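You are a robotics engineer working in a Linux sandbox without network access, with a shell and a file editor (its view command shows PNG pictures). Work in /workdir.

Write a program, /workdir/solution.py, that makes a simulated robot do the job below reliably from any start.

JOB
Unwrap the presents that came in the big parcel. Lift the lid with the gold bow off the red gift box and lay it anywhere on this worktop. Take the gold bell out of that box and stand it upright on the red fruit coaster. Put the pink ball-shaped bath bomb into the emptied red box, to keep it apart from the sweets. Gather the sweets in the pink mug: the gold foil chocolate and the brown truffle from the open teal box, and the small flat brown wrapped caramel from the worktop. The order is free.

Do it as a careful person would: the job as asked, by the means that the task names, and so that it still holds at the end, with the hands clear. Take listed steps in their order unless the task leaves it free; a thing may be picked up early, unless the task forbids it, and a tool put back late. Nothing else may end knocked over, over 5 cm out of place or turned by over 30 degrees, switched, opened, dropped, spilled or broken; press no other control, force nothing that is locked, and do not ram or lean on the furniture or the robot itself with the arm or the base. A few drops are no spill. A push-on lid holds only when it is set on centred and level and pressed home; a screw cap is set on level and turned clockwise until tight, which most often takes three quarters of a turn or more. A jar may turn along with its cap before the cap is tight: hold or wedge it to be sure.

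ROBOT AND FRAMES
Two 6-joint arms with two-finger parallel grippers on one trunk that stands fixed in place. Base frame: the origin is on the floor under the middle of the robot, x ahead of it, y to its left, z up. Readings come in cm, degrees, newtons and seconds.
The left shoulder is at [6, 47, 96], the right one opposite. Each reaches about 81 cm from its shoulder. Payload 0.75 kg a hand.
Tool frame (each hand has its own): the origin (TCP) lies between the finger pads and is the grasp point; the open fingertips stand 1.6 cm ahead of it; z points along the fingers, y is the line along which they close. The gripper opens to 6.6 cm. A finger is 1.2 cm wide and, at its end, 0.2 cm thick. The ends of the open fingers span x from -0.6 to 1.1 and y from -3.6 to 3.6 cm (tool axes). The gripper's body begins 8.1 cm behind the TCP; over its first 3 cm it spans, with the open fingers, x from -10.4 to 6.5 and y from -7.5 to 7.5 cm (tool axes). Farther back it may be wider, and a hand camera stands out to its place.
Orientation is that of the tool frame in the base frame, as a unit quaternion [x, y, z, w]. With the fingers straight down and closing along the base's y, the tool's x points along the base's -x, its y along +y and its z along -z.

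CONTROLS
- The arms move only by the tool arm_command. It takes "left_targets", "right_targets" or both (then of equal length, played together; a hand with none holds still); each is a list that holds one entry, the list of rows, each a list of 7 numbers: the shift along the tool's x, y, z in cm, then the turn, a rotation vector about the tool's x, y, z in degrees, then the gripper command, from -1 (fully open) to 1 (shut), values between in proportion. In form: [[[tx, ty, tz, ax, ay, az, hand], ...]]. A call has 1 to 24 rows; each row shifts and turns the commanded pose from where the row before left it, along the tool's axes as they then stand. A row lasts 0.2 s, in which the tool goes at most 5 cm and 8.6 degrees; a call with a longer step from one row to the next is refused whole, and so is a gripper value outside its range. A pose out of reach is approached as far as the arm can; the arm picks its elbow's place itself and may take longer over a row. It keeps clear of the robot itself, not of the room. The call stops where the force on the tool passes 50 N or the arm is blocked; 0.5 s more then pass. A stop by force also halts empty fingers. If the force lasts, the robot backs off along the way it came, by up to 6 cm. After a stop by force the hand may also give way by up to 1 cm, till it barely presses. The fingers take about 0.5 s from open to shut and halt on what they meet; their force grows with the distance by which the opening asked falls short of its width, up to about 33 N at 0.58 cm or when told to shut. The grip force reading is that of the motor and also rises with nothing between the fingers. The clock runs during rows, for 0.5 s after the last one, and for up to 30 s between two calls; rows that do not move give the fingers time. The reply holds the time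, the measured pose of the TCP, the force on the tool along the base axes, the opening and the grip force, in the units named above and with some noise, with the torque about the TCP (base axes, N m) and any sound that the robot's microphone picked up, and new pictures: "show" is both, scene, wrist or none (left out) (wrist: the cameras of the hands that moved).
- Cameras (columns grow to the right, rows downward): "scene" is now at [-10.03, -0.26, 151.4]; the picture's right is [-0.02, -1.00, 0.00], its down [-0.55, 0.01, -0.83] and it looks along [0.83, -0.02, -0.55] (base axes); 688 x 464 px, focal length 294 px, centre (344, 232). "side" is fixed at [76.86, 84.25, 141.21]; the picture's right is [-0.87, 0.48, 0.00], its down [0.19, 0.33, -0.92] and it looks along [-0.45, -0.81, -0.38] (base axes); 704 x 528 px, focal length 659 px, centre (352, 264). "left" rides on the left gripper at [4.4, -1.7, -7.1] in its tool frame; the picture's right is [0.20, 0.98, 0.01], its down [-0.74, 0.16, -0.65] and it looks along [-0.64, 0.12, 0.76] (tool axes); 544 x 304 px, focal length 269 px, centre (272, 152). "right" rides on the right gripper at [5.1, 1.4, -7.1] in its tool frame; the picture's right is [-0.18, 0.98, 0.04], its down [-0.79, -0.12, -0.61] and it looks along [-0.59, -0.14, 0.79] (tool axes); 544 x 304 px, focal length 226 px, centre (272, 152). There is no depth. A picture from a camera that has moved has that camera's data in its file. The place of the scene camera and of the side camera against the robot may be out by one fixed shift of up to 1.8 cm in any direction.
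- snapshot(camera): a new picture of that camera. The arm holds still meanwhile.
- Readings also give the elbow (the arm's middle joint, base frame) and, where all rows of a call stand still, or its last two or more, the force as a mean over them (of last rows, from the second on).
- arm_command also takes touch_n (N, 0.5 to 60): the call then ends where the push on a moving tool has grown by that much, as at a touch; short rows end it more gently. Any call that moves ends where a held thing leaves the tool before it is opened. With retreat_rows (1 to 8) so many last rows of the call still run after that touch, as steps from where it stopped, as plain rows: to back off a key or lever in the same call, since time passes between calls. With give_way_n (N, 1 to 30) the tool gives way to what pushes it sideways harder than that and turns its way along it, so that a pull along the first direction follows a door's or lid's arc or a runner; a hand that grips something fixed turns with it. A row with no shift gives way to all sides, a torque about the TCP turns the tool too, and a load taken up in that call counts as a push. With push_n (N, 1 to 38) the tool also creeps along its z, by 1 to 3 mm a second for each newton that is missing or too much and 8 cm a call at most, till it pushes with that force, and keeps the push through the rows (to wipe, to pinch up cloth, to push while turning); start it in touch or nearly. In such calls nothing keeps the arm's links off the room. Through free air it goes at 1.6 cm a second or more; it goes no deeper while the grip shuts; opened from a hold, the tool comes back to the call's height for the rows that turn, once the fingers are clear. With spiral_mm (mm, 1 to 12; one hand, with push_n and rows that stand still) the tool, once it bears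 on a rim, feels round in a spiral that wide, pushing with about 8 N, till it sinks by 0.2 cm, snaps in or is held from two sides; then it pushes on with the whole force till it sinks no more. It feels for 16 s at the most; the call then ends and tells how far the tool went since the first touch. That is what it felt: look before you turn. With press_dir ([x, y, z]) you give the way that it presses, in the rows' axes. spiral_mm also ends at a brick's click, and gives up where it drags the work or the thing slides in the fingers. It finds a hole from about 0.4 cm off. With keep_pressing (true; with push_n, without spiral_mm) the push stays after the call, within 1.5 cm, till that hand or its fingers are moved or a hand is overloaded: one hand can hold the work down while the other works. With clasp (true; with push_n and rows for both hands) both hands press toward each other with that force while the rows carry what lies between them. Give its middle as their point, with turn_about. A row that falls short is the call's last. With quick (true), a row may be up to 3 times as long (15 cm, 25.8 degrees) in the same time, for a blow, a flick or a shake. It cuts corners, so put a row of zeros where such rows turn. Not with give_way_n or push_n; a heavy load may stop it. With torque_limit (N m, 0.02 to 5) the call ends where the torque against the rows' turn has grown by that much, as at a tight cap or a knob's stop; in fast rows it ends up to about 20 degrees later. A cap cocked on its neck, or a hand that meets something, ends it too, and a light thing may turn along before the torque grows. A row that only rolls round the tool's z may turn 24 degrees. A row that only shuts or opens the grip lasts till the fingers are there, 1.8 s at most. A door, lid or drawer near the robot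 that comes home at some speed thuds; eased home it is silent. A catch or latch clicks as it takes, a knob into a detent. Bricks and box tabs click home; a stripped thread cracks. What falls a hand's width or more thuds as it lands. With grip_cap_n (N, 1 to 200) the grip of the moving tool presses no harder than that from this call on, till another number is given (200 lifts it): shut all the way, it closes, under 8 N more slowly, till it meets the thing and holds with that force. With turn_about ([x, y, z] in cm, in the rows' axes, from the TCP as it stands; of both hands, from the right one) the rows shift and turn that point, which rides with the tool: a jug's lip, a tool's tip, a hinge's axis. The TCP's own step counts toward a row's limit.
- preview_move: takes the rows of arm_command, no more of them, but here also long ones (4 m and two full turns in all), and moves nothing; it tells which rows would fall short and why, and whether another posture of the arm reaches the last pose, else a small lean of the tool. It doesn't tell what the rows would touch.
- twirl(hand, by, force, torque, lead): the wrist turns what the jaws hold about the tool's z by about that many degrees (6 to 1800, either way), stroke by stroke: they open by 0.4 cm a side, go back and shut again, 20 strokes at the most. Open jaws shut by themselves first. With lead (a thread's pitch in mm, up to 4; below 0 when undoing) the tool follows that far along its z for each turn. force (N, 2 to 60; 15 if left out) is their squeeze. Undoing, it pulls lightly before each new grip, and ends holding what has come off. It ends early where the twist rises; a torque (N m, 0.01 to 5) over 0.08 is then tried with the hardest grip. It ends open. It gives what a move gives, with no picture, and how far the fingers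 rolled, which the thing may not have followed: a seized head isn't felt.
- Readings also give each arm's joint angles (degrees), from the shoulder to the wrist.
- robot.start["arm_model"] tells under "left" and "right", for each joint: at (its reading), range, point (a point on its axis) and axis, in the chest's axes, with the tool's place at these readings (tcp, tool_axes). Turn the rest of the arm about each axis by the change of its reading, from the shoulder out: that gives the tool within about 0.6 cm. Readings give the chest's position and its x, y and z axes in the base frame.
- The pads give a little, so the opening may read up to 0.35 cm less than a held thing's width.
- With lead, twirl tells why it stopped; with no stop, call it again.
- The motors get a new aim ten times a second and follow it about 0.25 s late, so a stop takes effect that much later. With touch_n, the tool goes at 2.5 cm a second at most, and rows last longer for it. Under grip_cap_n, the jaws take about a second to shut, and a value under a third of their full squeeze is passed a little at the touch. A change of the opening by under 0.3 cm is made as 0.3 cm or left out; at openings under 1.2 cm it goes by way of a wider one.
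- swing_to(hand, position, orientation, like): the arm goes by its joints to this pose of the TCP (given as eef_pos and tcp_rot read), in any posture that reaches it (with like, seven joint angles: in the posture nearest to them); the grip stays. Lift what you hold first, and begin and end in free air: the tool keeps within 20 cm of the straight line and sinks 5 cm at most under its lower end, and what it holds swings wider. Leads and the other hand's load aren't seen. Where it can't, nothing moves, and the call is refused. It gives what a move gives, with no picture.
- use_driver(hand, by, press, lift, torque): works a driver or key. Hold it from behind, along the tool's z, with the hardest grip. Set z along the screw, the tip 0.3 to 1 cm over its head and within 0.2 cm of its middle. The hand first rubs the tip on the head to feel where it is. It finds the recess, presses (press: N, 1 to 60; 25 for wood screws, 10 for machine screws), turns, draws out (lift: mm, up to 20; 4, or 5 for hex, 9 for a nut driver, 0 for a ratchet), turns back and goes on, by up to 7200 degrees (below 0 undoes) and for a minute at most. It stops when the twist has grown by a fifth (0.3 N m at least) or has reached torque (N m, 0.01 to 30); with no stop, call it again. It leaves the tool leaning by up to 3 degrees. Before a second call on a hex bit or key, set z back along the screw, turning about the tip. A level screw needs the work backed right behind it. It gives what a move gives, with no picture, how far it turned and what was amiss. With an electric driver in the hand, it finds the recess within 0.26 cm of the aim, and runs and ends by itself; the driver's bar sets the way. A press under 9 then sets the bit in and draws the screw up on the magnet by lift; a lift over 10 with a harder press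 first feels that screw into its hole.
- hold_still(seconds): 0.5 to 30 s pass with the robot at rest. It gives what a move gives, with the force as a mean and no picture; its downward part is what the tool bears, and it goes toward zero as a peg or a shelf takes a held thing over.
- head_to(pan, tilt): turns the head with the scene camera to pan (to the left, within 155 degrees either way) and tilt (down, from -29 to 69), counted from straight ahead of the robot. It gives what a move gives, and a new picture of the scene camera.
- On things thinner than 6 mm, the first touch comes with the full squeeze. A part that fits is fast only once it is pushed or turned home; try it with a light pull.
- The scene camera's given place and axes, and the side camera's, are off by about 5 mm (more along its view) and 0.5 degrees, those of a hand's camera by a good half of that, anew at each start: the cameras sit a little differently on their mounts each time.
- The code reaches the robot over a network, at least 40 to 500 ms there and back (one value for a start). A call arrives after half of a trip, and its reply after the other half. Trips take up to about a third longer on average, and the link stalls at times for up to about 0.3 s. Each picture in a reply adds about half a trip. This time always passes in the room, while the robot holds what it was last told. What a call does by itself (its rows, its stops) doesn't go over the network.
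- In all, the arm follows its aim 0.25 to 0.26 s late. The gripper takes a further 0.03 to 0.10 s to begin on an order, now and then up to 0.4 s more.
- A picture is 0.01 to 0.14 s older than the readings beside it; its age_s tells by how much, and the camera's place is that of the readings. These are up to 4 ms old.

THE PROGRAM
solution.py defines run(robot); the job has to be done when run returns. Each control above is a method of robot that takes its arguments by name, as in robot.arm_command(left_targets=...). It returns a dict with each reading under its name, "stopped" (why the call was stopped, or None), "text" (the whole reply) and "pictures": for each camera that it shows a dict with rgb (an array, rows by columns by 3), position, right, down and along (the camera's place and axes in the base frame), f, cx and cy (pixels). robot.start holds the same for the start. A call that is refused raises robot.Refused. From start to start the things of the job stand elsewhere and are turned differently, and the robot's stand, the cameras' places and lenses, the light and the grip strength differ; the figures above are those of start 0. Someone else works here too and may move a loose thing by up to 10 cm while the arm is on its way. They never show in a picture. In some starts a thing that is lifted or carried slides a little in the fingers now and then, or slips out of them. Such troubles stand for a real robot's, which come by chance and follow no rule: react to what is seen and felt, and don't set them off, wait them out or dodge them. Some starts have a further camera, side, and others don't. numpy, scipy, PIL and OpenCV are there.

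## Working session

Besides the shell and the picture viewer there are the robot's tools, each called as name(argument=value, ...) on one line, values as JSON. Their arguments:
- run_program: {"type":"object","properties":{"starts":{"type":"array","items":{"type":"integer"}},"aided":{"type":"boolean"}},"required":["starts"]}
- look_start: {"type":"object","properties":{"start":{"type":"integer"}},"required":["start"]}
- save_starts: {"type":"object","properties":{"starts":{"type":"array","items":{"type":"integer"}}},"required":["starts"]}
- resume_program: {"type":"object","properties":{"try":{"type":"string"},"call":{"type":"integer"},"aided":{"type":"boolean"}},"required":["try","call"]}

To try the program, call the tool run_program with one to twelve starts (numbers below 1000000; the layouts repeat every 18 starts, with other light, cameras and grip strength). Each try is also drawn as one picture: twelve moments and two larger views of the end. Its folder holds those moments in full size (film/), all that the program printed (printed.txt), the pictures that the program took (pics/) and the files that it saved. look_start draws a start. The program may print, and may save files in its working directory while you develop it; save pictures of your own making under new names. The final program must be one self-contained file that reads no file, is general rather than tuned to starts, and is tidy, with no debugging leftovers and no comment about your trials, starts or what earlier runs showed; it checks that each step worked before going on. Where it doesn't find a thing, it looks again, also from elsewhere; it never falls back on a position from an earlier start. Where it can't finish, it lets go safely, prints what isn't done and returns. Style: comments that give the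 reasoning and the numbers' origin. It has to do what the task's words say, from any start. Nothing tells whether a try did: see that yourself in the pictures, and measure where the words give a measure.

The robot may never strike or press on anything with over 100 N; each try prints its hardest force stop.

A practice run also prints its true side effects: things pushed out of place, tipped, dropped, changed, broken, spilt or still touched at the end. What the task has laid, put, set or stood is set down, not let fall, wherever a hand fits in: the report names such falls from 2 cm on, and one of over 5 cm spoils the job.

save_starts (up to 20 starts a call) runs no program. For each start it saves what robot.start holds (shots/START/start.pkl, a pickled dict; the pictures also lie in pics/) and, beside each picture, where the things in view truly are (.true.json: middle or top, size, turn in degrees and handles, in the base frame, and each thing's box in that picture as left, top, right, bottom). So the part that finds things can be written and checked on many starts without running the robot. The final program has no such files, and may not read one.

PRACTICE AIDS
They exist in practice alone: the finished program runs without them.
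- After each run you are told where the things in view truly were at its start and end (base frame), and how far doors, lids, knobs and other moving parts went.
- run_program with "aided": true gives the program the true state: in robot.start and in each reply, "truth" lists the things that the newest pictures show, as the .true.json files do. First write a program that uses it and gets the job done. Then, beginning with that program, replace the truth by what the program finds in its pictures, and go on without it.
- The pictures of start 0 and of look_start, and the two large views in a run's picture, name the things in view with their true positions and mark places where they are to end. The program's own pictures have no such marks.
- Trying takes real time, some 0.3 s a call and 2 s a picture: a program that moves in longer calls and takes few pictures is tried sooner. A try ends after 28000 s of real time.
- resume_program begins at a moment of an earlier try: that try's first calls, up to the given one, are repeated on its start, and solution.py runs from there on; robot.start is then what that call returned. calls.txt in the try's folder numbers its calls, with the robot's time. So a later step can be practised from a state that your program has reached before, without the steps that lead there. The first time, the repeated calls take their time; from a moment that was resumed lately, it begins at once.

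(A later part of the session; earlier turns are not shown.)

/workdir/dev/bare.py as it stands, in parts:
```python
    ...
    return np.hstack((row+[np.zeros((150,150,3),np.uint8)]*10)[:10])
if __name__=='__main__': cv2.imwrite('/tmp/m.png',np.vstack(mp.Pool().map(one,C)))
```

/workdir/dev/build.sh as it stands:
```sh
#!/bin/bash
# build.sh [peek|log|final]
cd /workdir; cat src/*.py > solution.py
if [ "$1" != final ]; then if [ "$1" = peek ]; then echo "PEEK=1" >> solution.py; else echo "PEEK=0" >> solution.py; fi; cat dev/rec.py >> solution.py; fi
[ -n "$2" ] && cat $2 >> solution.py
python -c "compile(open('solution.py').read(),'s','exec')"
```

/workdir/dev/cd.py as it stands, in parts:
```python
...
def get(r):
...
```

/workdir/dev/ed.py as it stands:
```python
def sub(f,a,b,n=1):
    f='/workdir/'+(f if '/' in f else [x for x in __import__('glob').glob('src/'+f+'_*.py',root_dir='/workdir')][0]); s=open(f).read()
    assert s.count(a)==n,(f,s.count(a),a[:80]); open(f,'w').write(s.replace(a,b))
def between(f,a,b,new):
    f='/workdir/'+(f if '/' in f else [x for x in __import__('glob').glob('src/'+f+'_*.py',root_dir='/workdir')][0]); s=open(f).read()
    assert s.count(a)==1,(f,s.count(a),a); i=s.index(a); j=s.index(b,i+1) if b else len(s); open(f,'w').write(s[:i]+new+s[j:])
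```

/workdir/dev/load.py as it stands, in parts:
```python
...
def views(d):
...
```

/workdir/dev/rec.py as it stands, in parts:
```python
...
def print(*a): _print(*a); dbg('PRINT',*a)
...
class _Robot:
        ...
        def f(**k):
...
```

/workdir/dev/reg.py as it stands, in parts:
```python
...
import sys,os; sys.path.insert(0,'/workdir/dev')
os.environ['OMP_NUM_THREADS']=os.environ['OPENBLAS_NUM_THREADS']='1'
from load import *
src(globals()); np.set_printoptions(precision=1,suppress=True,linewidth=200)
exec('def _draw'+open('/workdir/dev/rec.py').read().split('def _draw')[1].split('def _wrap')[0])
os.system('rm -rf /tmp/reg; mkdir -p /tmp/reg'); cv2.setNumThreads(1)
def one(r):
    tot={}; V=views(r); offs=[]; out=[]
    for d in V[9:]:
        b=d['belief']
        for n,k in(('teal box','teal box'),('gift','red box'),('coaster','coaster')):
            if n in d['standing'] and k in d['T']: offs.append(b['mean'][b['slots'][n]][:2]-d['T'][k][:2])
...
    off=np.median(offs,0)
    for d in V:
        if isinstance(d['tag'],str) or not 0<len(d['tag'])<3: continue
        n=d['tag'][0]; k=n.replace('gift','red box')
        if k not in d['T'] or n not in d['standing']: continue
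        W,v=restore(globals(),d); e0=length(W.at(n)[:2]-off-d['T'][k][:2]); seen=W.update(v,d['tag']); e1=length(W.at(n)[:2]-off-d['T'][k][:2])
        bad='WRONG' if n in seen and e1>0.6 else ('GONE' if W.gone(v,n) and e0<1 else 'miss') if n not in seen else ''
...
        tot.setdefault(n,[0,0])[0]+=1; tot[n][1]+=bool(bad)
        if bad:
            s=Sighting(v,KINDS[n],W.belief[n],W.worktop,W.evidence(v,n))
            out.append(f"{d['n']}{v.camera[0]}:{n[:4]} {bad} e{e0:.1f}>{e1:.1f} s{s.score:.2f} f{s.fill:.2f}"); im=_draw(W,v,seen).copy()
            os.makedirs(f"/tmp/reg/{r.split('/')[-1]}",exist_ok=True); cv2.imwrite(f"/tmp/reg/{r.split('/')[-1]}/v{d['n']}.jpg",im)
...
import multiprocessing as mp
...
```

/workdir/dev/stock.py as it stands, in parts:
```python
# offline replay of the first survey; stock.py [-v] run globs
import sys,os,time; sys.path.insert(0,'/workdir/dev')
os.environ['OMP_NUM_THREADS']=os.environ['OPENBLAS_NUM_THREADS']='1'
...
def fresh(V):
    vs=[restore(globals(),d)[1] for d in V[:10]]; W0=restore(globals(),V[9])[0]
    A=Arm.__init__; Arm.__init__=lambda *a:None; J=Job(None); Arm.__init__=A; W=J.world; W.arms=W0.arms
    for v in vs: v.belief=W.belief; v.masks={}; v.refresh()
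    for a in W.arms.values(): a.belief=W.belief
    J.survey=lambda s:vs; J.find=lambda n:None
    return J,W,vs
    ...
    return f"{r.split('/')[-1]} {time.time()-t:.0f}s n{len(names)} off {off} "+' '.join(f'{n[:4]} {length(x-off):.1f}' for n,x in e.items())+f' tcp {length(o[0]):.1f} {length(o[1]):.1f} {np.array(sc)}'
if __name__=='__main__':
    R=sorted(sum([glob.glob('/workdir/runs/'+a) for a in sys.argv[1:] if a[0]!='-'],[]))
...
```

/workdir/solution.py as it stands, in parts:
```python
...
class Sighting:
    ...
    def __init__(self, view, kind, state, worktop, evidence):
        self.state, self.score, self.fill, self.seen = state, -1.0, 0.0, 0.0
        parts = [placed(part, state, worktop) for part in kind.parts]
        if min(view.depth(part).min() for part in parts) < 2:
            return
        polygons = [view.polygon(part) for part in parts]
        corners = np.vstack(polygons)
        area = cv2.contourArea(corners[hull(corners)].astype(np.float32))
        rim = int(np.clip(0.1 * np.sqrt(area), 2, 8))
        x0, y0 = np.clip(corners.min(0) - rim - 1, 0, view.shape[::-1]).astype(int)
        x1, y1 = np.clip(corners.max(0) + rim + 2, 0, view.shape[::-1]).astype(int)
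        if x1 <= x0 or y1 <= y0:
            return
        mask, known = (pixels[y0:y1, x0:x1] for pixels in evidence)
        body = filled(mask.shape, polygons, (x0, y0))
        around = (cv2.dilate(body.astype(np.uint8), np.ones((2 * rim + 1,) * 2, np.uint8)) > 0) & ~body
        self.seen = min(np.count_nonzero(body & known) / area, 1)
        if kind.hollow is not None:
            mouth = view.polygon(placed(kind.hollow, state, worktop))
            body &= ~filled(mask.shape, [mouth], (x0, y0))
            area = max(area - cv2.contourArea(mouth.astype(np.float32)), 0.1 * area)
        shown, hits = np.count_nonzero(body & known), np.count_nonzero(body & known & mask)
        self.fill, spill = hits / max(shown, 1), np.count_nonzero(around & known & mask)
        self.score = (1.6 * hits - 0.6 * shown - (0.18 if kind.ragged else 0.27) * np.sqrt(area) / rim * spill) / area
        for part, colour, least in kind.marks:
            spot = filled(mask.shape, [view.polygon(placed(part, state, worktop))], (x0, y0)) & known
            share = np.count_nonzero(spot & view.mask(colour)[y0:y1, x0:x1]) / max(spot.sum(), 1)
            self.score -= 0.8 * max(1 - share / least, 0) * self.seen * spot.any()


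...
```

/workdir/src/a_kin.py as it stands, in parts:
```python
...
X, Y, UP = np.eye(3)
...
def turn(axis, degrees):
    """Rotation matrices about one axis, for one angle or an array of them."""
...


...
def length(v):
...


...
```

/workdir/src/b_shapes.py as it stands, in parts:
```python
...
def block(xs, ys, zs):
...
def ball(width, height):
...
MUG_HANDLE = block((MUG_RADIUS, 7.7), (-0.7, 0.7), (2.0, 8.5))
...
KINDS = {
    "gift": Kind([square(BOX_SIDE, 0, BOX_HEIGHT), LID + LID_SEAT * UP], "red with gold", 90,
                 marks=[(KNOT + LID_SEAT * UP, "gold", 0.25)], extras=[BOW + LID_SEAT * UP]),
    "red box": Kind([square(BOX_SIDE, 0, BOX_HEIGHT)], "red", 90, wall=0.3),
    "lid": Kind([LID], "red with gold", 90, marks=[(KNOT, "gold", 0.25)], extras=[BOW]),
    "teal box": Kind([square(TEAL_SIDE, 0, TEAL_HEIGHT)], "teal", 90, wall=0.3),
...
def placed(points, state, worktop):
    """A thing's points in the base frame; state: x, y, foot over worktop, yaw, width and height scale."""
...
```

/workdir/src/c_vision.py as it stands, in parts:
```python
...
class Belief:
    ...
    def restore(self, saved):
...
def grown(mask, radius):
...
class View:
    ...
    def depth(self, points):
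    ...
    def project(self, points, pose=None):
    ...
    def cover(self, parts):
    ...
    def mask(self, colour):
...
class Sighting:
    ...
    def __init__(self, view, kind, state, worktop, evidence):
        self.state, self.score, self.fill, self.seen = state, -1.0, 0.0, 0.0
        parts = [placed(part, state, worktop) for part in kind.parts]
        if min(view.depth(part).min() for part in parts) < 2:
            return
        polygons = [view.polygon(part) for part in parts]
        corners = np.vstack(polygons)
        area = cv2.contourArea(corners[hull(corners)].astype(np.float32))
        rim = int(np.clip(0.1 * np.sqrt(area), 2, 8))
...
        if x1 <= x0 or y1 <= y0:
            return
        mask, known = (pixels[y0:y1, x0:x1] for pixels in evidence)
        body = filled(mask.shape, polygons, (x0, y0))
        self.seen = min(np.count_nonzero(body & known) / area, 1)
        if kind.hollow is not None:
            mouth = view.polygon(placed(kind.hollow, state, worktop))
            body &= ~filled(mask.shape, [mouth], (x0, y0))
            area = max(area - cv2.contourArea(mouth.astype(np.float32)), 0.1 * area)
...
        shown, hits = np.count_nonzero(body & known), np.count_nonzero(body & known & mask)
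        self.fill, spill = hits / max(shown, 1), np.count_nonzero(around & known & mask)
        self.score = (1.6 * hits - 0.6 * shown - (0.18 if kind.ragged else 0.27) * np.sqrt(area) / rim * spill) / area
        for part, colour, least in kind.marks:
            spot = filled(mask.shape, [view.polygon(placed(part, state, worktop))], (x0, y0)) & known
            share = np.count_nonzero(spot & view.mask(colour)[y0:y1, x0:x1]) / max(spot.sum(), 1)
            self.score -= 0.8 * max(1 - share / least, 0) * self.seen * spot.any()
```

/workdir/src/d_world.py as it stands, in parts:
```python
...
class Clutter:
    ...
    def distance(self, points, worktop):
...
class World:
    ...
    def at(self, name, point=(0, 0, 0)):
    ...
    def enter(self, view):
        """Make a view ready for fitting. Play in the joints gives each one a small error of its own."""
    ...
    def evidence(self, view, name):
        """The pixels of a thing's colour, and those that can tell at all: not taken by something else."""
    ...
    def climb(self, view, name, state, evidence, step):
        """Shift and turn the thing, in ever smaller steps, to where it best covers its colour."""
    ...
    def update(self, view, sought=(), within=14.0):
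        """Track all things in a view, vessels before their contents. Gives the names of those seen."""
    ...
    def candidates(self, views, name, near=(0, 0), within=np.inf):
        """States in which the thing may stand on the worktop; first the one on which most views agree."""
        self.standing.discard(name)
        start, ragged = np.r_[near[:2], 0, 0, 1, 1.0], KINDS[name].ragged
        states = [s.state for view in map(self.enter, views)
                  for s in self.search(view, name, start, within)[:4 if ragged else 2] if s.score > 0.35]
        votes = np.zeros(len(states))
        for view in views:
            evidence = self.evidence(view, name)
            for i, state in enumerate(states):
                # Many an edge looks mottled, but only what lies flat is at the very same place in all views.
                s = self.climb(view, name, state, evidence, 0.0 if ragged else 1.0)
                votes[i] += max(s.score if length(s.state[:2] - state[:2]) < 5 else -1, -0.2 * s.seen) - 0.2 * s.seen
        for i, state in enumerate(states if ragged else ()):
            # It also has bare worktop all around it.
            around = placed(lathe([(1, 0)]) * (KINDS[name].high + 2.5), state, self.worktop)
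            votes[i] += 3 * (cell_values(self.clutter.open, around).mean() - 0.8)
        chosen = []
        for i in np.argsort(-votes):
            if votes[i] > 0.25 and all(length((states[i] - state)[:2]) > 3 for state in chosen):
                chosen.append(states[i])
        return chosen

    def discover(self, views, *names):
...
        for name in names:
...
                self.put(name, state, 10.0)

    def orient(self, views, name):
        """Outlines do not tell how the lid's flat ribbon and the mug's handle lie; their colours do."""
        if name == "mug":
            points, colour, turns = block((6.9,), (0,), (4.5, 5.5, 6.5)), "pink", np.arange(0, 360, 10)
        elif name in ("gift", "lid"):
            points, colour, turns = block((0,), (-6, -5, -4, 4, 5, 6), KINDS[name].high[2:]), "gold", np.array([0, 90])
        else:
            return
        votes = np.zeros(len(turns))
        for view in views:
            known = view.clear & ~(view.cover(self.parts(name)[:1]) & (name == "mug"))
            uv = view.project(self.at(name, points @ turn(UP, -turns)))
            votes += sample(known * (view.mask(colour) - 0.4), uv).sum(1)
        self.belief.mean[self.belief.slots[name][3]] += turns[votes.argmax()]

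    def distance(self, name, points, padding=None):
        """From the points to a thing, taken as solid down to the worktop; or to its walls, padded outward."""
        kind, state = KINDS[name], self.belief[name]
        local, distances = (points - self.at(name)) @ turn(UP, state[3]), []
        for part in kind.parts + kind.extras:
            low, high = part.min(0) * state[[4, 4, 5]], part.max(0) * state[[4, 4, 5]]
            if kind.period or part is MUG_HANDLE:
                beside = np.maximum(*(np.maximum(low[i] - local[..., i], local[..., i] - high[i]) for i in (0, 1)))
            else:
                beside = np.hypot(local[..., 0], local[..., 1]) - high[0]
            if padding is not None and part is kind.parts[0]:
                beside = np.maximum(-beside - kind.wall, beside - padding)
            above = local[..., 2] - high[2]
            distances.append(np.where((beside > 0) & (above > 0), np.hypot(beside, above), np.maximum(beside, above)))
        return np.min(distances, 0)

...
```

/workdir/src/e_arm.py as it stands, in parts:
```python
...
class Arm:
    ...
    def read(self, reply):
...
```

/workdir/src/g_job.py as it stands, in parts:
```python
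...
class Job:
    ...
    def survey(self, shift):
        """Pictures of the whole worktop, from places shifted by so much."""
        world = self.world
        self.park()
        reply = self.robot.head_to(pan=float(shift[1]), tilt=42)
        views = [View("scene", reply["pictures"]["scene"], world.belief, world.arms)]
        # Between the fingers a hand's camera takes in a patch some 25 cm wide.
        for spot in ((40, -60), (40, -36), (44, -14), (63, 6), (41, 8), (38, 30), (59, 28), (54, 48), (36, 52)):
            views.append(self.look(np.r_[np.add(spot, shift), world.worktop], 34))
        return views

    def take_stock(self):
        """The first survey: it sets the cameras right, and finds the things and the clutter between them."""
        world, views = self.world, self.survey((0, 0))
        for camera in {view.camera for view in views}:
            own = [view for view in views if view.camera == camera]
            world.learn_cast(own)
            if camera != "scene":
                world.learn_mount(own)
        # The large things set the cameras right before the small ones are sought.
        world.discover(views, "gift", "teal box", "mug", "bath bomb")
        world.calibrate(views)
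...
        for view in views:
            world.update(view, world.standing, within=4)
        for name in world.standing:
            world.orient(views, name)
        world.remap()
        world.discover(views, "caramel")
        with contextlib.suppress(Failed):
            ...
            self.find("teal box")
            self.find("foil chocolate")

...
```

```bash
cd /workdir && PYTHONPATH=dev python - <<'E'
from ed import *
sub('c','''        x0, y0 = np.clip(corners.min(0) - rim - 1, 0, view.shape[::-1]).astype(int)
        x1, y1 = np.clip(corners.max(0) + rim + 2, 0, view.shape[::-1]).astype(int)
''','''        x0, y0 = np.clip(corners.min(0) - rim - 2, 0, view.shape[::-1]).astype(int)
        x1, y1 = np.clip(corners.max(0) + rim + 3, 0, view.shape[::-1]).astype(int)
''')
sub('c','''        around = (cv2.dilate(body.astype(np.uint8), np.ones((2 * rim + 1,) * 2, np.uint8)) > 0) & ~body
''','''        # Strong colours bleed by a pixel or two.
        near, far = (cv2.dilate(body.astype(np.uint8), np.ones((2 * r + 1,) * 2, np.uint8)) for r in (1, rim + 1))
        around = far > near
''')
sub('d','''        """Note each thing at its likeliest place, if it has one."""
        for name in names:
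            for state in self.candidates(views, name)[:1]:
''','''        """Note each thing that is still missing at its likeliest place, if it has one."""
        for name in names:
            for state in () if name in self.standing else self.candidates(views, name)[:1]:
''')
sub('g','world.discover(views, "coaster")','world.discover(views, "gift", "teal box", "mug", "bath bomb", "coaster")')
s=open('dev/reg.py').read()
s=s.replace("from load import *","os.environ['OMP_NUM_THREADS']=os.environ['OPENBLAS_NUM_THREADS']='1'\nfrom load import *")
s=s.replace("; tot={}\nfor r in sorted(sum([glob.glob('/workdir/runs/'+a) for a in sys.argv[1:]],[])):\n    V=views(r);","; cv2.setNumThreads(1)\ndef one(r):\n    tot={}; V=views(r);")
s=s.replace("if not offs: continue","if not offs: return '',{}").replace(" or d['n']<=20: continue",": continue").replace("V[18:]","V[9:]")
s=s.replace("        if e0>15 and n not in seen: continue\n","        if e0>15 and n not in seen or n=='mug' and length((v.position-W.at(n))[:2])<5: continue\n")
s=s[:s.index("    print(r.split")]+"""    return r.split('/')[-1]+' '+'; '.join(o for o in out if VERB or 'miss' not in o),tot
import multiprocessing as mp
VERB='-v' in sys.argv; T={}
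for l,t in mp.Pool().imap(one,sorted(sum([glob.glob('/workdir/runs/'+a) for a in sys.argv[1:]],[]))):
    if ':' in l: print(l[:300])
    for n in t: T[n]=np.add(T.get(n,0),t[n])
print({n:x.tolist() for n,x in T.items()})
"""
open('dev/reg.py','w').write(s)
E
time python dev/reg.py '015*' '018_start1' '018_start1[3456]' '018_start[48]'; python dev/stock.py '015*' '018*'
```

```text
015_start11 66l:bell WRONG e0.2>2.5 s-0.19 f0.16; 81l:bath WRONG e0.1>0.8 s0.10 f0.97
015_start2 46l:cara WRONG e0.4>14.4 s0.45 f0.84
015_start5 80r:bath WRONG e0.8>0.8 s0.95 f1.00; 81r:bath WRONG e0.8>0.8 s0.98 f1.00; 82r:bath WRONG e0.8>0.7 s0.97 f1.00; 83r:bath WRONG e0.7>0.7 s0.97 f1.00
015_start6 45l:cara WRONG e1.1>1.0 s0.46 f0.83; 46l:cara WRONG e1.0>1.0 s0.40 f0.75; 47l:cara WRONG e1.0>1.0 s0.42 f0.79; 48l:cara WRONG e1.0>1.0 s0.20 f0.78
018_start1 15l:coas WRONG e0.0>2.0 s0.85 f0.89; 16l:coas WRONG e2.0>1.0 s0.59 f0.87; 17l:coas WRONG e0.9>0.8 s0.79 f0.84; 18l:coas WRONG e0.8>0.8 s0.88 f0.90; 72l:bell GONE e0.2>0.2 s-0.02 f0.34
018_start14 114l:bath WRONG e0.4>0.6 s0.43 f0.97
018_start15 80r:bath WRONG e0.5>0.6 s0.89 f0.93; 81r:bath WRONG e0.6>0.7 s0.57 f0.73; 94l:bath WRONG e0.5>0.8 s0.81 f0.87
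018_start8 50l:cara WRONG e0.4>10.7 s0.53 f0.95
{'coaster': [154, 73], 'teal box': [12, 0], 'foil chocolate': [63, 6], 'mug': [110, 3], 'truffle': [48, 3], 'caramel': [48, 6], 'gift': [48, 11], 'lid': [16, 1], 'bell': [68, 3], 'red box': [55, 4], 'bath bomb': [92, 15]}
015_start0 14s n6 off [-0.8  0.3  0.3] gift 0.1 mug 0.1 coas 0.0 bath 0.2 cara 0.3 tcp 0.3 0.5 [12.4 12.4 12.4 12.4 12.4]
015_start10 14s n6 off 0  tcp 0.4 0.8 [14.  13.9 13.9 13.9 13.9]
015_start11 15s n6 off [-0.7  0.3  0.3] gift 0.0 teal 0.1 mug 0.2 coas 0.0 bath 0.1 cara 0.2 tcp 0.4 0.4 [15.  15.1 15.  15.1 15. ]
015_start2 15s n6 off [-0.6  0.2  0.4] gift 0.1 teal 0.1 mug 0.2 coas 0.1 bath 0.4 cara 0.3 tcp 0.3 0.3 [15.3 15.2 15.3 15.3 15.3]
015_start3 15s n6 off [-1.  -0.1  0.6] gift 0.0 teal 0.1 mug 0.1 coas 0.3 bath 0.3 cara 0.3 tcp 0.6 1.2 [13.4 13.4 13.4 13.4 13.4]
015_start5 15s n6 off [-0.3 -0.5  0.2] gift 0.1 mug 0.0 coas 0.5 bath 0.7 cara 0.4 tcp 0.2 0.1 [12.6 12.6 12.6 12.6 12.6]
015_start6 14s n6 off [0.3 0.1 0.3] gift 0.0 teal 0.0 mug 0.3 coas 0.2 bath 0.4 cara 0.3 tcp 0.2 0.9 [14.2 14.1 14.1 14.2 14.2]
015_start7 14s n6 off [ 0.2 -0.1  0.4] gift 0.1 teal 0.0 mug 0.1 coas 0.3 bath 0.4 cara 0.0 tcp 0.4 0.4 [13.9 14.  13.9 13.8 13.9]
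018_start1 15s n6 off [ 0.3  0.  -0.2] gift 0.0 teal 0.1 mug 0.1 coas 0.2 bath 0.3 cara 0.3 tcp 0.2 0.5 [12.6 12.5 12.5 12.4 12.5]
018_start12 16s n6 off [-0.3  0.5  0.1] gift 0.1 teal 0.1 mug 0.1 coas 0.1 bath 0.9 cara 0.5 tcp 1.8 1.3 [15.4 15.3 15.3 15.3 15.3]
018_start13 16s n6 off 0  tcp 0.3 0.4 [15.9 15.8 15.9 15.8 15.9]
018_start14 16s n6 off [0.7 0.  0.1] gift 0.0 teal 0.0 mug 0.2 coas 0.1 bath 0.3 cara 0.1 tcp 0.4 0.7 [13.  12.7 12.8 12.8 12.9]
018_start15 16s n6 off [ 0.2  0.4 -0. ] gift 0.1 teal 0.0 mug 0.2 coas 0.0 bath 0.2 cara 0.2 tcp 0.5 0.5 [17.4 17.4 17.4 17.4 17.4]
018_start16 17s n6 off [-0.3 -0.3 -0.2] gift 0.1 teal 0.1 mug 0.4 coas 0.2 bath 58.6 cara 0.5 tcp 0.3 0.3 [10.8 11.1 11.  10.9 11.1]
018_start17 15s n6 off [-0.4  0.2  0. ] gift 0.0 teal 0.2 mug 0.2 coas 0.2 bath 0.2 cara 0.2 tcp 0.1 0.1 [13.1 13.1 13.1 13.1 13.1]
018_start4 14s n6 off 0  tcp 0.2 0.3 [11.5 11.5 11.5 11.5 11.5]
018_start8 15s n6 off [-0.3 -0.   0. ] gift 0.0 teal 0.1 mug 0.1 coas 0.2 bath 0.4 cara 0.2 tcp 0.4 0.7 [13.4 13.4 13.4 13.4 13.4]
018_start9 15s n6 off [ 0.2  0.1 -0. ] gift 0.0 teal 0.3 mug 0.1 coas 0.2 bath 0.4 cara 1.0 tcp 0.2 0.7 [13.6 13.5 13.6 13.5 13.6]
real	2m43.963s
user	5m5.669s
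sys	0m9.758s
```

```bash
cd /workdir && cat > dev/votes.py <<'E'
# margins of the first survey's candidates: best true vote / best false vote
import sys; sys.path.insert(0,'/workdir/dev')
from stock import *
import multiprocessing as mp
def one(r):
    V=views(r); J,W,vs=fresh(V); o=[]; true={}
    for n in('gift','teal box','mug','bath bomb','coaster','caramel'):
        k=n.replace('gift','red box'); x=[d['T'][k][:2] for d in V[:10] if k in d['T']] or [d['belief']['mean'][d['belief']['slots'][n]][:2] for d in V if d['tag']==[n,None]]
        true[n]=x[0] if x else np.zeros(2)
    def tr(f,e,arg):
        if f.f_code.co_name!='candidates': return None
        def l(f,e,arg):
            if e=='return':
                n=f.f_locals['name']; st=np.reshape(f.f_locals['states'],(-1,6)); v=f.f_locals['votes']; t=length(st[:,:2]-true[n])<7
                o.append(f'{n[:4]} {max(v[t],default=-9):.1f}'+(f'/{v[~t].max():.1f}@{st[~t][v[~t].argmax(),:2].round().astype(int)}' if (~t).any() and v[~t].max()>0 else ''))
            return l
        return l
    sys.settrace(tr); J.take_stock(); sys.settrace(None)
    return r.split('/')[-1]+' '+' '.join(o)
if __name__=='__main__':
    for x in mp.Pool().imap(one,sorted(sum([glob.glob('/workdir/runs/'+a) for a in sys.argv[1:]],[]))): print(x)
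E
python dev/votes.py '015*' '018*'
```

```text
015_start0 gift 2.3 teal 2.8 mug 2.9 bath 1.1 coas 1.8 cara 3.3/0.2@[ 37 -59]
015_start10 gift 2.4 teal 2.9 mug 2.6/0.3@[60 34] bath 1.5/0.1@[83 45] coas 2.7 cara 2.6
015_start11 gift 2.5 teal 3.3 mug 3.1 bath 1.8/0.3@[ 17 -56] coas 3.7 cara 3.2/0.5@[35 64]
015_start2 gift 2.2 teal 2.6 mug 3.7 bath 3.2/0.2@[64 31] coas 3.4 cara 3.0/0.0@[55 60]
015_start3 gift 3.0 teal 2.8 mug 2.3 bath 1.4 coas 4.0 cara 2.9
015_start5 gift 1.9 teal 3.4 mug 2.6/0.6@[ 94 -40] bath 0.4 coas 2.5 cara 2.8/0.9@[60  7]
015_start6 gift 2.3 teal 3.0 mug 2.5 bath 3.3 coas 2.8 cara 1.7/0.0@[52 72]
015_start7 gift 2.2 teal 2.8 mug 2.9 bath 2.4 coas 3.8 cara 2.6
018_start1 gift 2.7 teal 2.3 mug 1.9 bath 2.4/0.2@[ 61 -23] coas 3.5 cara 2.1/0.6@[77  2]
018_start12 gift 2.7 teal 3.9 mug 2.0 bath 2.6 coas 2.9 cara 2.6
018_start13 gift 3.2 teal 3.3 mug 2.0 bath 2.0/0.2@[85 45] coas 2.4 cara 2.4
018_start14 gift 1.9 teal 3.0 mug 2.4 bath 2.2/0.1@[36 19] coas 2.3 cara 3.0
018_start15 gift 2.9 teal 3.2/0.2@[ 44 -96] mug 3.7 bath 2.0 coas 2.1 cara 3.7
018_start16 gift 1.5 teal 3.2 mug 1.6 bath 1.0/1.1@[66 26] coas 3.1 cara 2.5/0.3@[80 41]
018_start17 gift 2.5 teal 2.5/0.2@[ 44 -96] mug 2.6 bath 1.6/0.0@[57 34] coas 4.5 cara 2.1
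018_start4 gift 1.9 teal 3.0/0.2@[ 42 -98] mug 2.0 bath 0.7/0.2@[38 32] coas 3.0 cara 3.6/0.1@[62 10]
018_start8 gift 2.5 teal 3.0 mug 3.4 bath 1.9/0.6@[88 55] coas 4.3 cara 3.7/0.5@[40 74]
018_start9 gift 1.9 teal 2.4 mug 3.1 bath 3.0/0.3@[32 10] coas 3.6 cara 1.8/0.1@[ 33 -30]
```

```bash
cd /workdir && cat > /tmp/ci.py <<'E'
import sys; sys.path.insert(0,'/workdir/dev')
from cd import *
name='bath bomb'
def one(c):
    r,xy=c; V,W,vs,t=get(r); row=[]; txt=[]
    if xy is None: b=[d['belief'] for d in V if d['tag']==[name,None]][1]; st=b['mean'][b['slots'][name]]; st=W.belief[name] if name in W.standing else st
    else: st=np.r_[xy,0,0,1,1.]
    W.standing.discard(name)
    for v in vs:
        W.enter(v); p=placed(KINDS[name].middle,st,W.worktop); uv=v.project(p)
        if v.depth(p)<3 or not(0<uv[0]<v.shape[1] and 0<uv[1]<v.shape[0]) or not v.clear[int(uv[1]),int(uv[0])]: continue
        s=v.f/v.depth(p); k=130/(18*s); M=np.array([[k,0,65-k*uv[0]],[0,k,65-k*uv[1]]])
        im=cv2.warpAffine(v.rgb[...,::-1],M,(130,130),flags=cv2.INTER_CUBIC); m=cv2.warpAffine(v.mask(KINDS[name].colour).astype(np.uint8),M,(130,130))
        x=im.copy(); x[m>0,1]=255; s=W.climb(v,name,st,W.evidence(v,name),1); cv2.putText(im,f'{s.score:.2f} {s.fill:.2f} {s.seen:.2f}',(1,10),0,.4,(0,255,255)); row+=[im,x]
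        c=v.cover([placed(ball(5,5.5),s.state,W.worktop)])&v.clear
        if c.any(): txt.append('%.2f,%.2f,%.1f'%tuple(np.median(z[c]) for z in(v.redness,v.blueness,v.light)))
    return np.hstack((row+[np.zeros((130,130,3),np.uint8)]*10)[:10]),r[9:]+(' F ' if xy else ' ')+' '.join(txt)
C=[('018_start16',None),('018_start16',(66,26)),('015_start5',None),('015_start0',None),('018_start8',(88,55))]
res=mp.Pool().map(one,C+[(r,None) for r in D if r[:3] in('015','018')]+[('015_start2',(64,31)),('018_start1',(61,-23)),('018_start9',(32,10))])
cv2.imwrite('/tmp/m.png',np.vstack([x[0] for x in res[:5]])); print('\n'.join(x[1] for x in res[1:]))
E
python /tmp/ci.py
```

```text
multiprocessing.pool.RemoteTraceback: 
"""
Traceback (most recent call last):
  File "/tmp/ci.py", line 6, in one
    if xy is None: b=[d['belief'] for d in V if d['tag']==[name,None]][1]; st=b['mean'][b['slots'][name]]; st=W.belief[name] if name in W.standing else st
                     ~~~~~~~~~~~~~~~~~~~~~~~~~~~~~~~~~~~~~~~~~~~~~~~~~^^^
IndexError: list index out of range
"""

The above exception was the direct cause of the following exception:

Traceback (most recent call last):
  File "/tmp/ci.py", line 19, in <module>
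    res=mp.Pool().map(one,C+[(r,None) for r in D if r[:3] in('015','018')]+[('015_start2',(64,31)),('018_start1',(61,-23)),('018_start9',(32,10))])
IndexError: list index out of range
```

View /tmp/m.png

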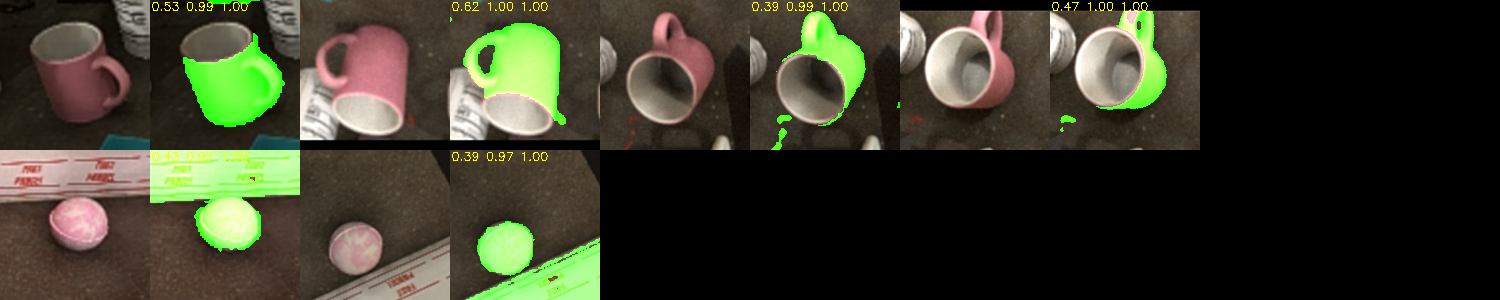

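```bash
cd /workdir && python - <<'E'
s=open('/tmp/ci.py').read()
s=s.replace("    if xy is None: b=","    if xy is None and name in W.standing: st=W.belief[name]\n    elif xy is None: b=")
open('/tmp/ci.py','w').write(s)
E
python /tmp/ci.py 2>&1 | tail -28
```

```text
16 F -0.10,0.22,1.0 -0.10,0.19,1.2 -0.08,0.20,1.0 -0.09,0.19,1.1 -0.13,0.23,1.4
5 -0.02,0.26,1.8 -0.05,0.25,1.7 0.01,0.24,1.4
0 -0.03,0.29,1.7 -0.06,0.29,1.5 -0.07,0.29,1.4
8 F 0.13,0.18,-0.1 0.02,0.16,0.3 0.19,0.17,0.0 0.12,0.16,0.0
0 -0.03,0.29,1.7 -0.06,0.29,1.5 -0.07,0.29,1.4
10 -0.01,0.28,1.4 0.02,0.29,1.3
11 -0.07,0.24,1.5 -0.05,0.27,1.3 -0.01,0.26,1.2 -0.17,0.28,1.6
2 -0.01,0.19,1.4 0.01,0.22,1.2 -0.04,0.24,1.5 0.03,0.23,1.0
3 0.01,0.20,1.4 0.00,0.21,1.2
5 -0.02,0.26,1.8 -0.05,0.25,1.7 0.01,0.24,1.4
6 -0.04,0.26,1.4 0.01,0.26,1.4 0.01,0.26,1.3 0.01,0.26,1.3 -0.15,0.30,1.6
7 -0.05,0.25,1.6 0.02,0.22,1.5 0.02,0.21,1.3 -0.20,0.31,1.6
1 0.05,0.28,1.3 0.03,0.25,1.3 0.02,0.25,1.4
12 -0.01,0.22,1.4 -0.03,0.20,1.4 -0.01,0.19,1.2
13 0.03,0.25,1.4 0.01,0.21,1.4 -0.00,0.20,1.4 -0.12,0.24,1.7
14 -0.13,0.25,1.5 0.01,0.23,1.4 0.01,0.22,1.3 -0.15,0.18,1.7
15 0.02,0.21,1.5 0.04,0.17,1.3 0.04,0.16,1.1 -0.06,0.20,1.8
16 0.00,0.27,1.5 -0.12,0.26,1.2
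17 -0.02,0.23,1.5 -0.02,0.19,1.4 -0.13,0.28,1.7
4 -0.00,0.31,1.3 0.04,0.22,1.1
8 0.03,0.22,1.4 0.08,0.22,1.1 0.05,0.22,1.3
9 -0.06,0.23,1.6 -0.03,0.21,1.3 0.01,0.22,1.4 -0.20,0.26,1.7
2 F -0.06,0.10,1.0 -0.11,0.17,1.2 -0.10,0.15,1.0 -0.07,-0.01,-0.1 -0.10,0.18,1.3
1 F 0.01,0.11,1.0 -0.07,0.12,0.9 -0.07,0.11,1.0
9 F 1.17,0.14,-0.1 0.31,0.30,1.3 1.21,0.40,0.4 1.15,0.36,0.5
```

View /tmp/m.png

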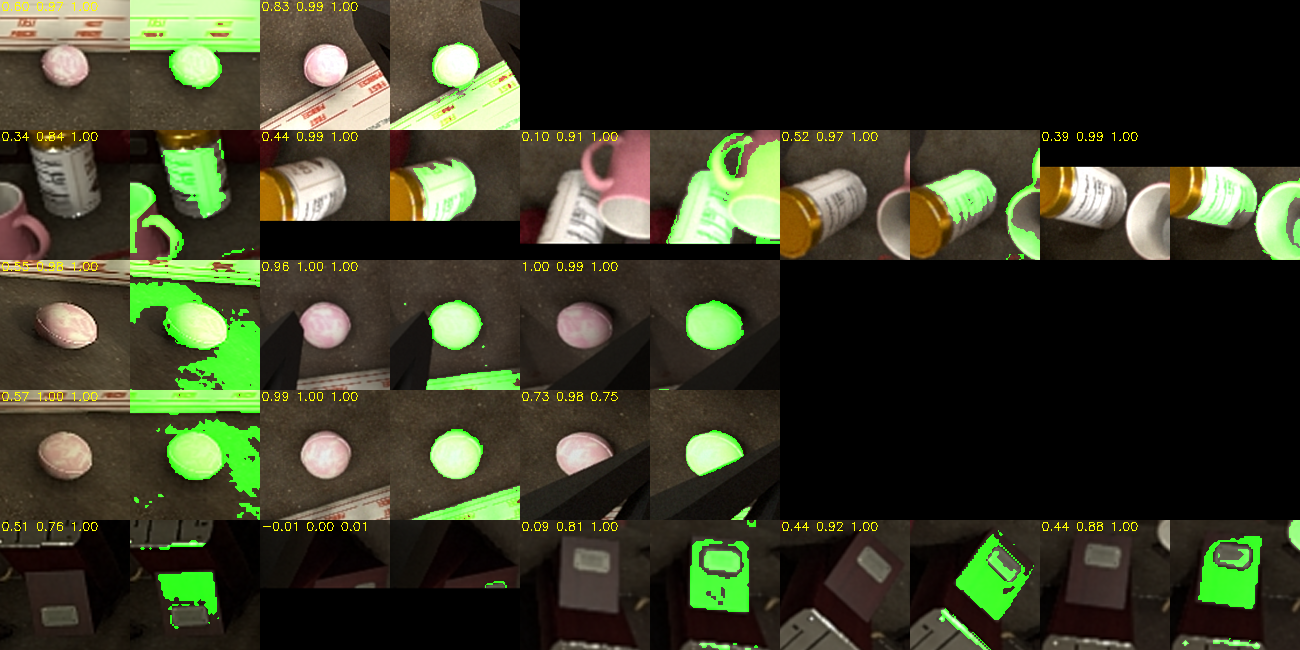

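```bash
cd /workdir && PYTHONPATH=dev python - <<'E'
from ed import *
sub('d','''                votes[i] += max(s.score if length(s.state[:2] - state[:2]) < 5 else -1, -0.2 * s.seen) - 0.2 * s.seen
''','''                score = max(s.score if length(s.state[:2] - state[:2]) < 6 else -1, -0.4 * s.seen)
                # Squared, since a thing of like colour fits fairly from all sides, but well from none.
                votes[i] += score * abs(score) - 0.12 * s.seen
''')
sub('d','votes[i] += 3 * (cell_values','votes[i] += 2 * (cell_values')
sub('d','if votes[i] > 0.25 and all','if votes[i] > 0.15 and all')
E
python dev/votes.py '015*' '018*' '013*6'
```

```text
013_start6 gift 1.7 teal 3.0 mug 2.2 bath 3.1 coas 1.9 cara 0.5/0.1@[52 73]
015_start0 gift 1.9 teal 2.5 mug 2.2 bath 0.6 coas 1.6 cara 2.4/0.2@[82 70]
015_start10 gift 1.9 teal 2.6 mug 3.0/1.2@[60 34] bath 1.6 coas 2.2 cara 1.8/0.1@[48 68]
015_start11 gift 2.0 teal 2.8 mug 2.3 bath 1.3/0.1@[ 17 -56] coas 3.1 cara 2.2/0.2@[80 83]
015_start2 gift 1.7 teal 2.2 mug 3.2 bath 3.5/0.1@[64 31] coas 3.1 cara 2.1/0.2@[77 76]
015_start3 gift 2.5 teal 2.3 mug 1.7 bath 1.3 coas 3.3 cara 2.4
015_start5 gift 1.6 teal 3.0 mug 2.1/0.2@[ 94 -40] bath 1.2 coas 2.3 cara 1.9/0.4@[60  7]
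015_start6 gift 1.7 teal 3.0 mug 2.1 bath 3.1 coas 2.0 cara 1.0/0.1@[77 76]
015_start7 gift 1.4 teal 2.5 mug 2.4 bath 2.0 coas 3.6 cara 1.8
018_start1 gift 2.1 teal 1.8 mug 1.2 bath 2.2 coas 3.2 cara 1.5/0.0@[77  2]
018_start12 gift 2.3 teal 3.6 mug 1.4 bath 2.8 coas 2.3 cara 2.1
018_start13 gift 2.2 teal 2.5 mug 1.9 bath 1.5 coas 1.9 cara 1.6
018_start14 gift 1.4 teal 2.3 mug 1.9 bath 1.8/0.0@[36 19] coas 1.8 cara 2.1
018_start15 gift 2.4 teal 4.0/0.5@[54 30] mug 3.1 bath 2.0 coas 1.3 cara 3.2
018_start16 gift 1.1 teal 2.7 mug 1.0 bath 0.7/0.3@[66 26] coas 2.3 cara 1.4/0.1@[80 41]
018_start17 gift 2.0 teal 2.1/0.0@[ 44 -96] mug 2.2 bath 1.3 coas 4.4 cara 1.4
018_start4 gift 1.2 teal 2.7/0.0@[ 42 -98] mug 1.3 bath 0.4/0.1@[38 32] coas 2.6 cara 2.8
018_start8 gift 2.1 teal 2.8 mug 3.0 bath 1.8/0.2@[87 56] coas 4.3 cara 2.8/0.3@[40 73]
018_start9 gift 1.5 teal 2.2 mug 2.4 bath 3.1 coas 3.1 cara 1.2
```

```bash
cd /workdir && PYTHONPATH=dev python - <<'E'
from ed import *
between('d','    def orient(','    def distance(self, name','''    def orient(self, views, name):
        """Outlines do not tell how the lid's flat ribbon and the mug's handle lie; their colours do."""
        if name == "mug":
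            parts, colour, turns = [MUG_HANDLE], "pink", np.arange(0, 360, 10)
        elif name in ("gift", "lid"):
            parts = [block((-0.5, 0.5), ends, KINDS[name].high[2:]) for ends in ((-6.5, -4.5), (4.5, 6.5))]
            colour, turns = "gold", np.array([0, 90])
        else:
            return
        votes = np.zeros(len(turns))
        for view in map(self.enter, views):
            known = self.evidence(view, name)[1] & ~(grown(view.cover(self.parts(name)[:1]), 3) & (name == "mug"))
            # Seen from the side, the handle is mostly hole.
            worth = known * (view.mask(colour) - 0.2)
            votes += [worth[view.cover([self.at(name, part @ turn(UP, -a)) for part in parts])].sum() for a in turns]
        self.belief.mean[self.belief.slots[name][3]] += turns[votes.argmax()]

''')
sub('g','''        for spot in ((40, -60), (40, -36), (44, -14), (63, 6), (41, 8), (38, 30), (59, 28), (54, 48), (36, 52)):
''','''        for spot in ((40, -60), (37, -42), (46, -28), (42, -12), (63, 6), (41, 8), (38, 30), (59, 28), (54, 48),
                     (36, 52)):
''')
sub('dev/stock.py',"    vs=[restore(globals(),d)[1] for d in V[:10]];","    n=next(i for i,d in enumerate(V) if len(d['tag'])==2); n=10 if n==20 else n\n    vs=[restore(globals(),d)[1] for d in V[:n]];")
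E
cat > /tmp/cj.py <<'E'
import sys; sys.path.insert(0,'/workdir/dev')
from cd import *
def one(r):
    V,W,vs,t=get(r); T={}
    for d in V[::-1]: T.update(d['T'])
    o=r[9:]
    for n,k,per in(('mug','mug',360),('gift','lid',180)):
        if n in W.standing and k in T:
            e=lambda:(W.belief[n][3]-T[k][3]+per/2)%per-per/2
            a=e(); W.orient(vs,n); o+=f' {a:.0f}>{e():.0f}'
    return o
print(' | '.join(mp.Pool().map(one,list(D))))
E
python /tmp/cj.py
```

```text
0 3>3 0>0 | 1 3>3 -0>-0 | 2 2>2 1>1 | 3 2>2 -0>-0 | 5 4>4 -1>-1 | 6 9>-1 -0>-0 | 0 3>3 0>0 | 0 3>3 0>0 | 10 5>-5 -1>-1 | 11 4>4 0>0 | 2 2>2 1>1 | 3 2>2 -0>-0 | 5 -6>4 -1>-1 | 6 9>-1 -0>-0 | 7 -2>-2 -0>-0 | 1 -7>3 0>0 | 12 -4>-4 0>0 | 13 -164>16 -0>-0 | 14 -2>-2 1>1 | 15 7>-3 -0>-0 | 16 -0>-0 | 17 3>3 0>0 | 4 4>4 0>0 | 8 -2>-2 -0>-0 | 9 -2>-2 0>0
```

```bash
cd /workdir && dev/build.sh log && mkdir -p bak/019 && cp src/*.py bak/019/
```

```text
(no output)
```

run_program(starts=[27,30,35], aided=true)

```text
start 27: the program ran to its end; ended at 627 s after 315 calls; force stops 0; side effects: none; picture: runs/019_start27/film.png
truly, at the start (base frame, cm): box lid middle [41.4, 8.3, 99.9], turned -80.0 degrees; fruit coaster middle [61.4, 18.8, 90.5], turned -126.0 degrees; wrapped caramel middle [34.6, 55.9, 91.2], turned 178.0 degrees; mug middle [54.1, 33.2, 95.0], turned 2.0 degrees; foil chocolate middle [38.9, 29.5, 91.6], turned -77.0 degrees; chocolate truffle middle [40.0, 25.6, 91.8], turned -77.0 degrees; bath bomb middle [29.0, -30.4, 93.3], turned 84.0 degrees; gift box middle [41.4, 8.3, 95.1], turned -80.0 degrees; wooden star middle [35.0, -62.4, 91.1], turned -91.0 degrees; gift box middle [39.4, 27.5, 93.4], turned -77.0 degrees; big parcel middle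 [66.2, -42.2, 98.8], turned -91.0 degrees; teaspoon middle [35.2, -77.2, 90.7], turned -90.0 degrees; marker pen middle [57.8, 7.8, 91.2], turned -101.0 degrees; front packing tape middle [51.7, -12.0, 98.8], turned -91.0 degrees
truly, at the end (base frame, cm): box lid middle [38.4, 45.7, 92.4], turned -89.0 degrees; bell ornament middle [61.4, 18.6, 94.8], turned -109.0 degrees; fruit coaster middle [61.4, 18.8, 90.5], turned -126.0 degrees; wrapped caramel middle [52.6, 32.9, 94.0], turned 97.0 degrees; mug middle [54.1, 33.2, 95.0], turned 2.0 degrees; chocolate truffle middle [53.7, 34.4, 92.1], turned 170.0 degrees; bath bomb middle [42.9, 7.5, 93.7], turned -135.0 degrees; gift box middle [41.4, 8.3, 95.1], turned -80.0 degrees; soap cap middle [31.2, 79.2, 111.6], turned -81.0 degrees; wooden star middle [35.0, -62.4, 91.1], turned -91.0 degrees; gift box middle [39.4, 27.5, 93.4], turned -77.0 degrees; mug middle [57.6, 51.6, 95.2], turned -111.0 degrees; dish soap bottle middle [31.2, 79.2, 100.9], turned -81.0 degrees; big parcel middle [66.2, -42.2, 98.8], turned -91.0 degrees
truly, parts that move: top kitchen chest drawer slides from 0 (shut) to 585 (open) mm: 0 at the start, 0 to 0 on the way, 0 at the end; second kitchen chest drawer slides from 0 (shut) to 585 (open) mm: 0 at the start, 0 to 0 on the way, 0 at the end
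caramel: the caramel is no longer where it was

start 30: the program ran to its end; ended at 501 s after 298 calls; force stops 0; side effects: none; picture: runs/019_start30/film.png
truly, at the start (base frame, cm): box lid middle [49.9, 18.2, 101.1], turned -86.0 degrees; fruit coaster middle [63.6, 29.2, 91.7], turned -81.0 degrees; wrapped caramel middle [56.8, 56.7, 92.5], turned -137.0 degrees; mug middle [63.5, 40.5, 96.3], turned -26.0 degrees; foil chocolate middle [48.8, 38.1, 92.8], turned -97.0 degrees; chocolate truffle middle [48.7, 34.1, 93.0], turned -97.0 degrees; bath bomb middle [35.5, -23.5, 94.4], turned -92.0 degrees; gift box middle [49.9, 18.2, 96.4], turned -86.0 degrees; wooden star middle [41.3, -51.8, 92.3], turned -94.0 degrees; gift box middle [48.8, 36.1, 94.6], turned -97.0 degrees; teaspoon middle [40.1, -66.4, 91.9], turned -93.0 degrees; box lid middle [38.9, -83.7, 93.6], turned -94.0 degrees
truly, at the end (base frame, cm): box lid middle [51.2, 54.0, 93.6], turned -112.0 degrees; bell ornament middle [63.5, 29.2, 96.0], turned -103.0 degrees; fruit coaster middle [63.6, 29.2, 91.7], turned -81.0 degrees; wrapped caramel middle [65.7, 49.6, 95.8], turned 146.0 degrees; mug middle [67.1, 49.1, 96.3], turned -24.0 degrees; chocolate truffle middle [65.9, 51.5, 93.5], turned -162.0 degrees; bath bomb middle [50.8, 17.3, 94.9], turned 18.0 degrees; gift box middle [50.0, 18.1, 96.4], turned -86.0 degrees; wooden star middle [41.3, -51.8, 92.3], turned -94.0 degrees; gift box middle [48.7, 36.1, 94.6], turned -97.0 degrees; bag of sugar middle [44.6, 71.3, 98.2], turned -123.0 degrees; teaspoon middle [40.1, -66.4, 91.9], turned -93.0 degrees
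truly, parts that move: top kitchen chest drawer slides from 0 (shut) to 585 (open) mm: 0 at the start, 0 to 0 on the way, 0 at the end; second kitchen chest drawer slides from 0 (shut) to 585 (open) mm: 0 at the start, 0 to 0 on the way, 0 at the end

start 35: the program ran to its end; ended at 564 s after 331 calls; force stops 0; side effects: none; picture: runs/019_start35/film.png
truly, at the start (base frame, cm): box lid middle [43.6, 8.4, 100.9], turned -102.0 degrees; fruit coaster middle [66.2, 24.5, 91.5], turned 61.0 degrees; wrapped caramel middle [40.6, 35.1, 92.3], turned -84.0 degrees; mug middle [54.6, 36.9, 96.1], turned -63.0 degrees; foil chocolate middle [40.6, 27.2, 92.6], turned -97.0 degrees; chocolate truffle middle [40.4, 23.2, 92.8], turned -97.0 degrees; bath bomb middle [32.6, -25.5, 94.2], turned 135.0 degrees; gift box middle [43.5, 8.4, 96.2], turned -102.0 degrees; lid middle [47.9, -53.3, 103.3], turned -175.0 degrees; cocoa tin middle [47.9, -53.3, 97.6], turned -175.0 degrees; gift box middle [40.5, 25.2, 94.4], turned -97.0 degrees; wooden star middle [41.0, -62.9, 92.2], turned -88.0 degrees; marker pen middle [59.7, 8.3, 92.2], turned -98.0 degrees; teaspoon middle [41.2, -77.6, 91.7], turned -88.0 degrees; front packing tape middle [54.5, -11.7, 99.8], turned -88.0 degrees; big parcel middle [70.5, -41.2, 99.8], turned -88.0 degrees
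truly, at the end (base frame, cm): box lid middle [37.6, 46.5, 93.4], turned -90.0 degrees; bell ornament middle [66.0, 24.9, 95.8], turned -17.0 degrees; fruit coaster middle [66.2, 24.5, 91.5], turned 61.0 degrees; wrapped caramel middle [54.1, 38.3, 95.6], turned 159.0 degrees; mug middle [54.6, 36.9, 96.1], turned -63.0 degrees; bath bomb middle [43.7, 7.7, 94.6], turned -39.0 degrees; gift box middle [43.6, 8.4, 96.2], turned -102.0 degrees; lid middle [47.9, -53.3, 103.3], turned -175.0 degrees; cocoa tin middle [47.9, -53.3, 97.6], turned -175.0 degrees; wooden star middle [41.0, -62.9, 92.2], turned -88.0 degrees; gift box middle [40.4, 25.1, 94.4], turned -96.0 degrees; mug middle [57.4, 52.1, 96.2], turned -108.0 degrees; big parcel middle [70.5, -41.2, 99.8], turned -88.0 degrees
truly, parts that move: top kitchen chest drawer slides from 0 (shut) to 585 (open) mm: 0 at the start, 0 to 0 on the way, 0 at the end; second kitchen chest drawer slides from 0 (shut) to 585 (open) mm: 0 at the start, 0 to 0 on the way, 0 at the end
foil chocolate: stopped in row 9 (left hand): the held thing left the tool; the commanded pose is now the measured one
```

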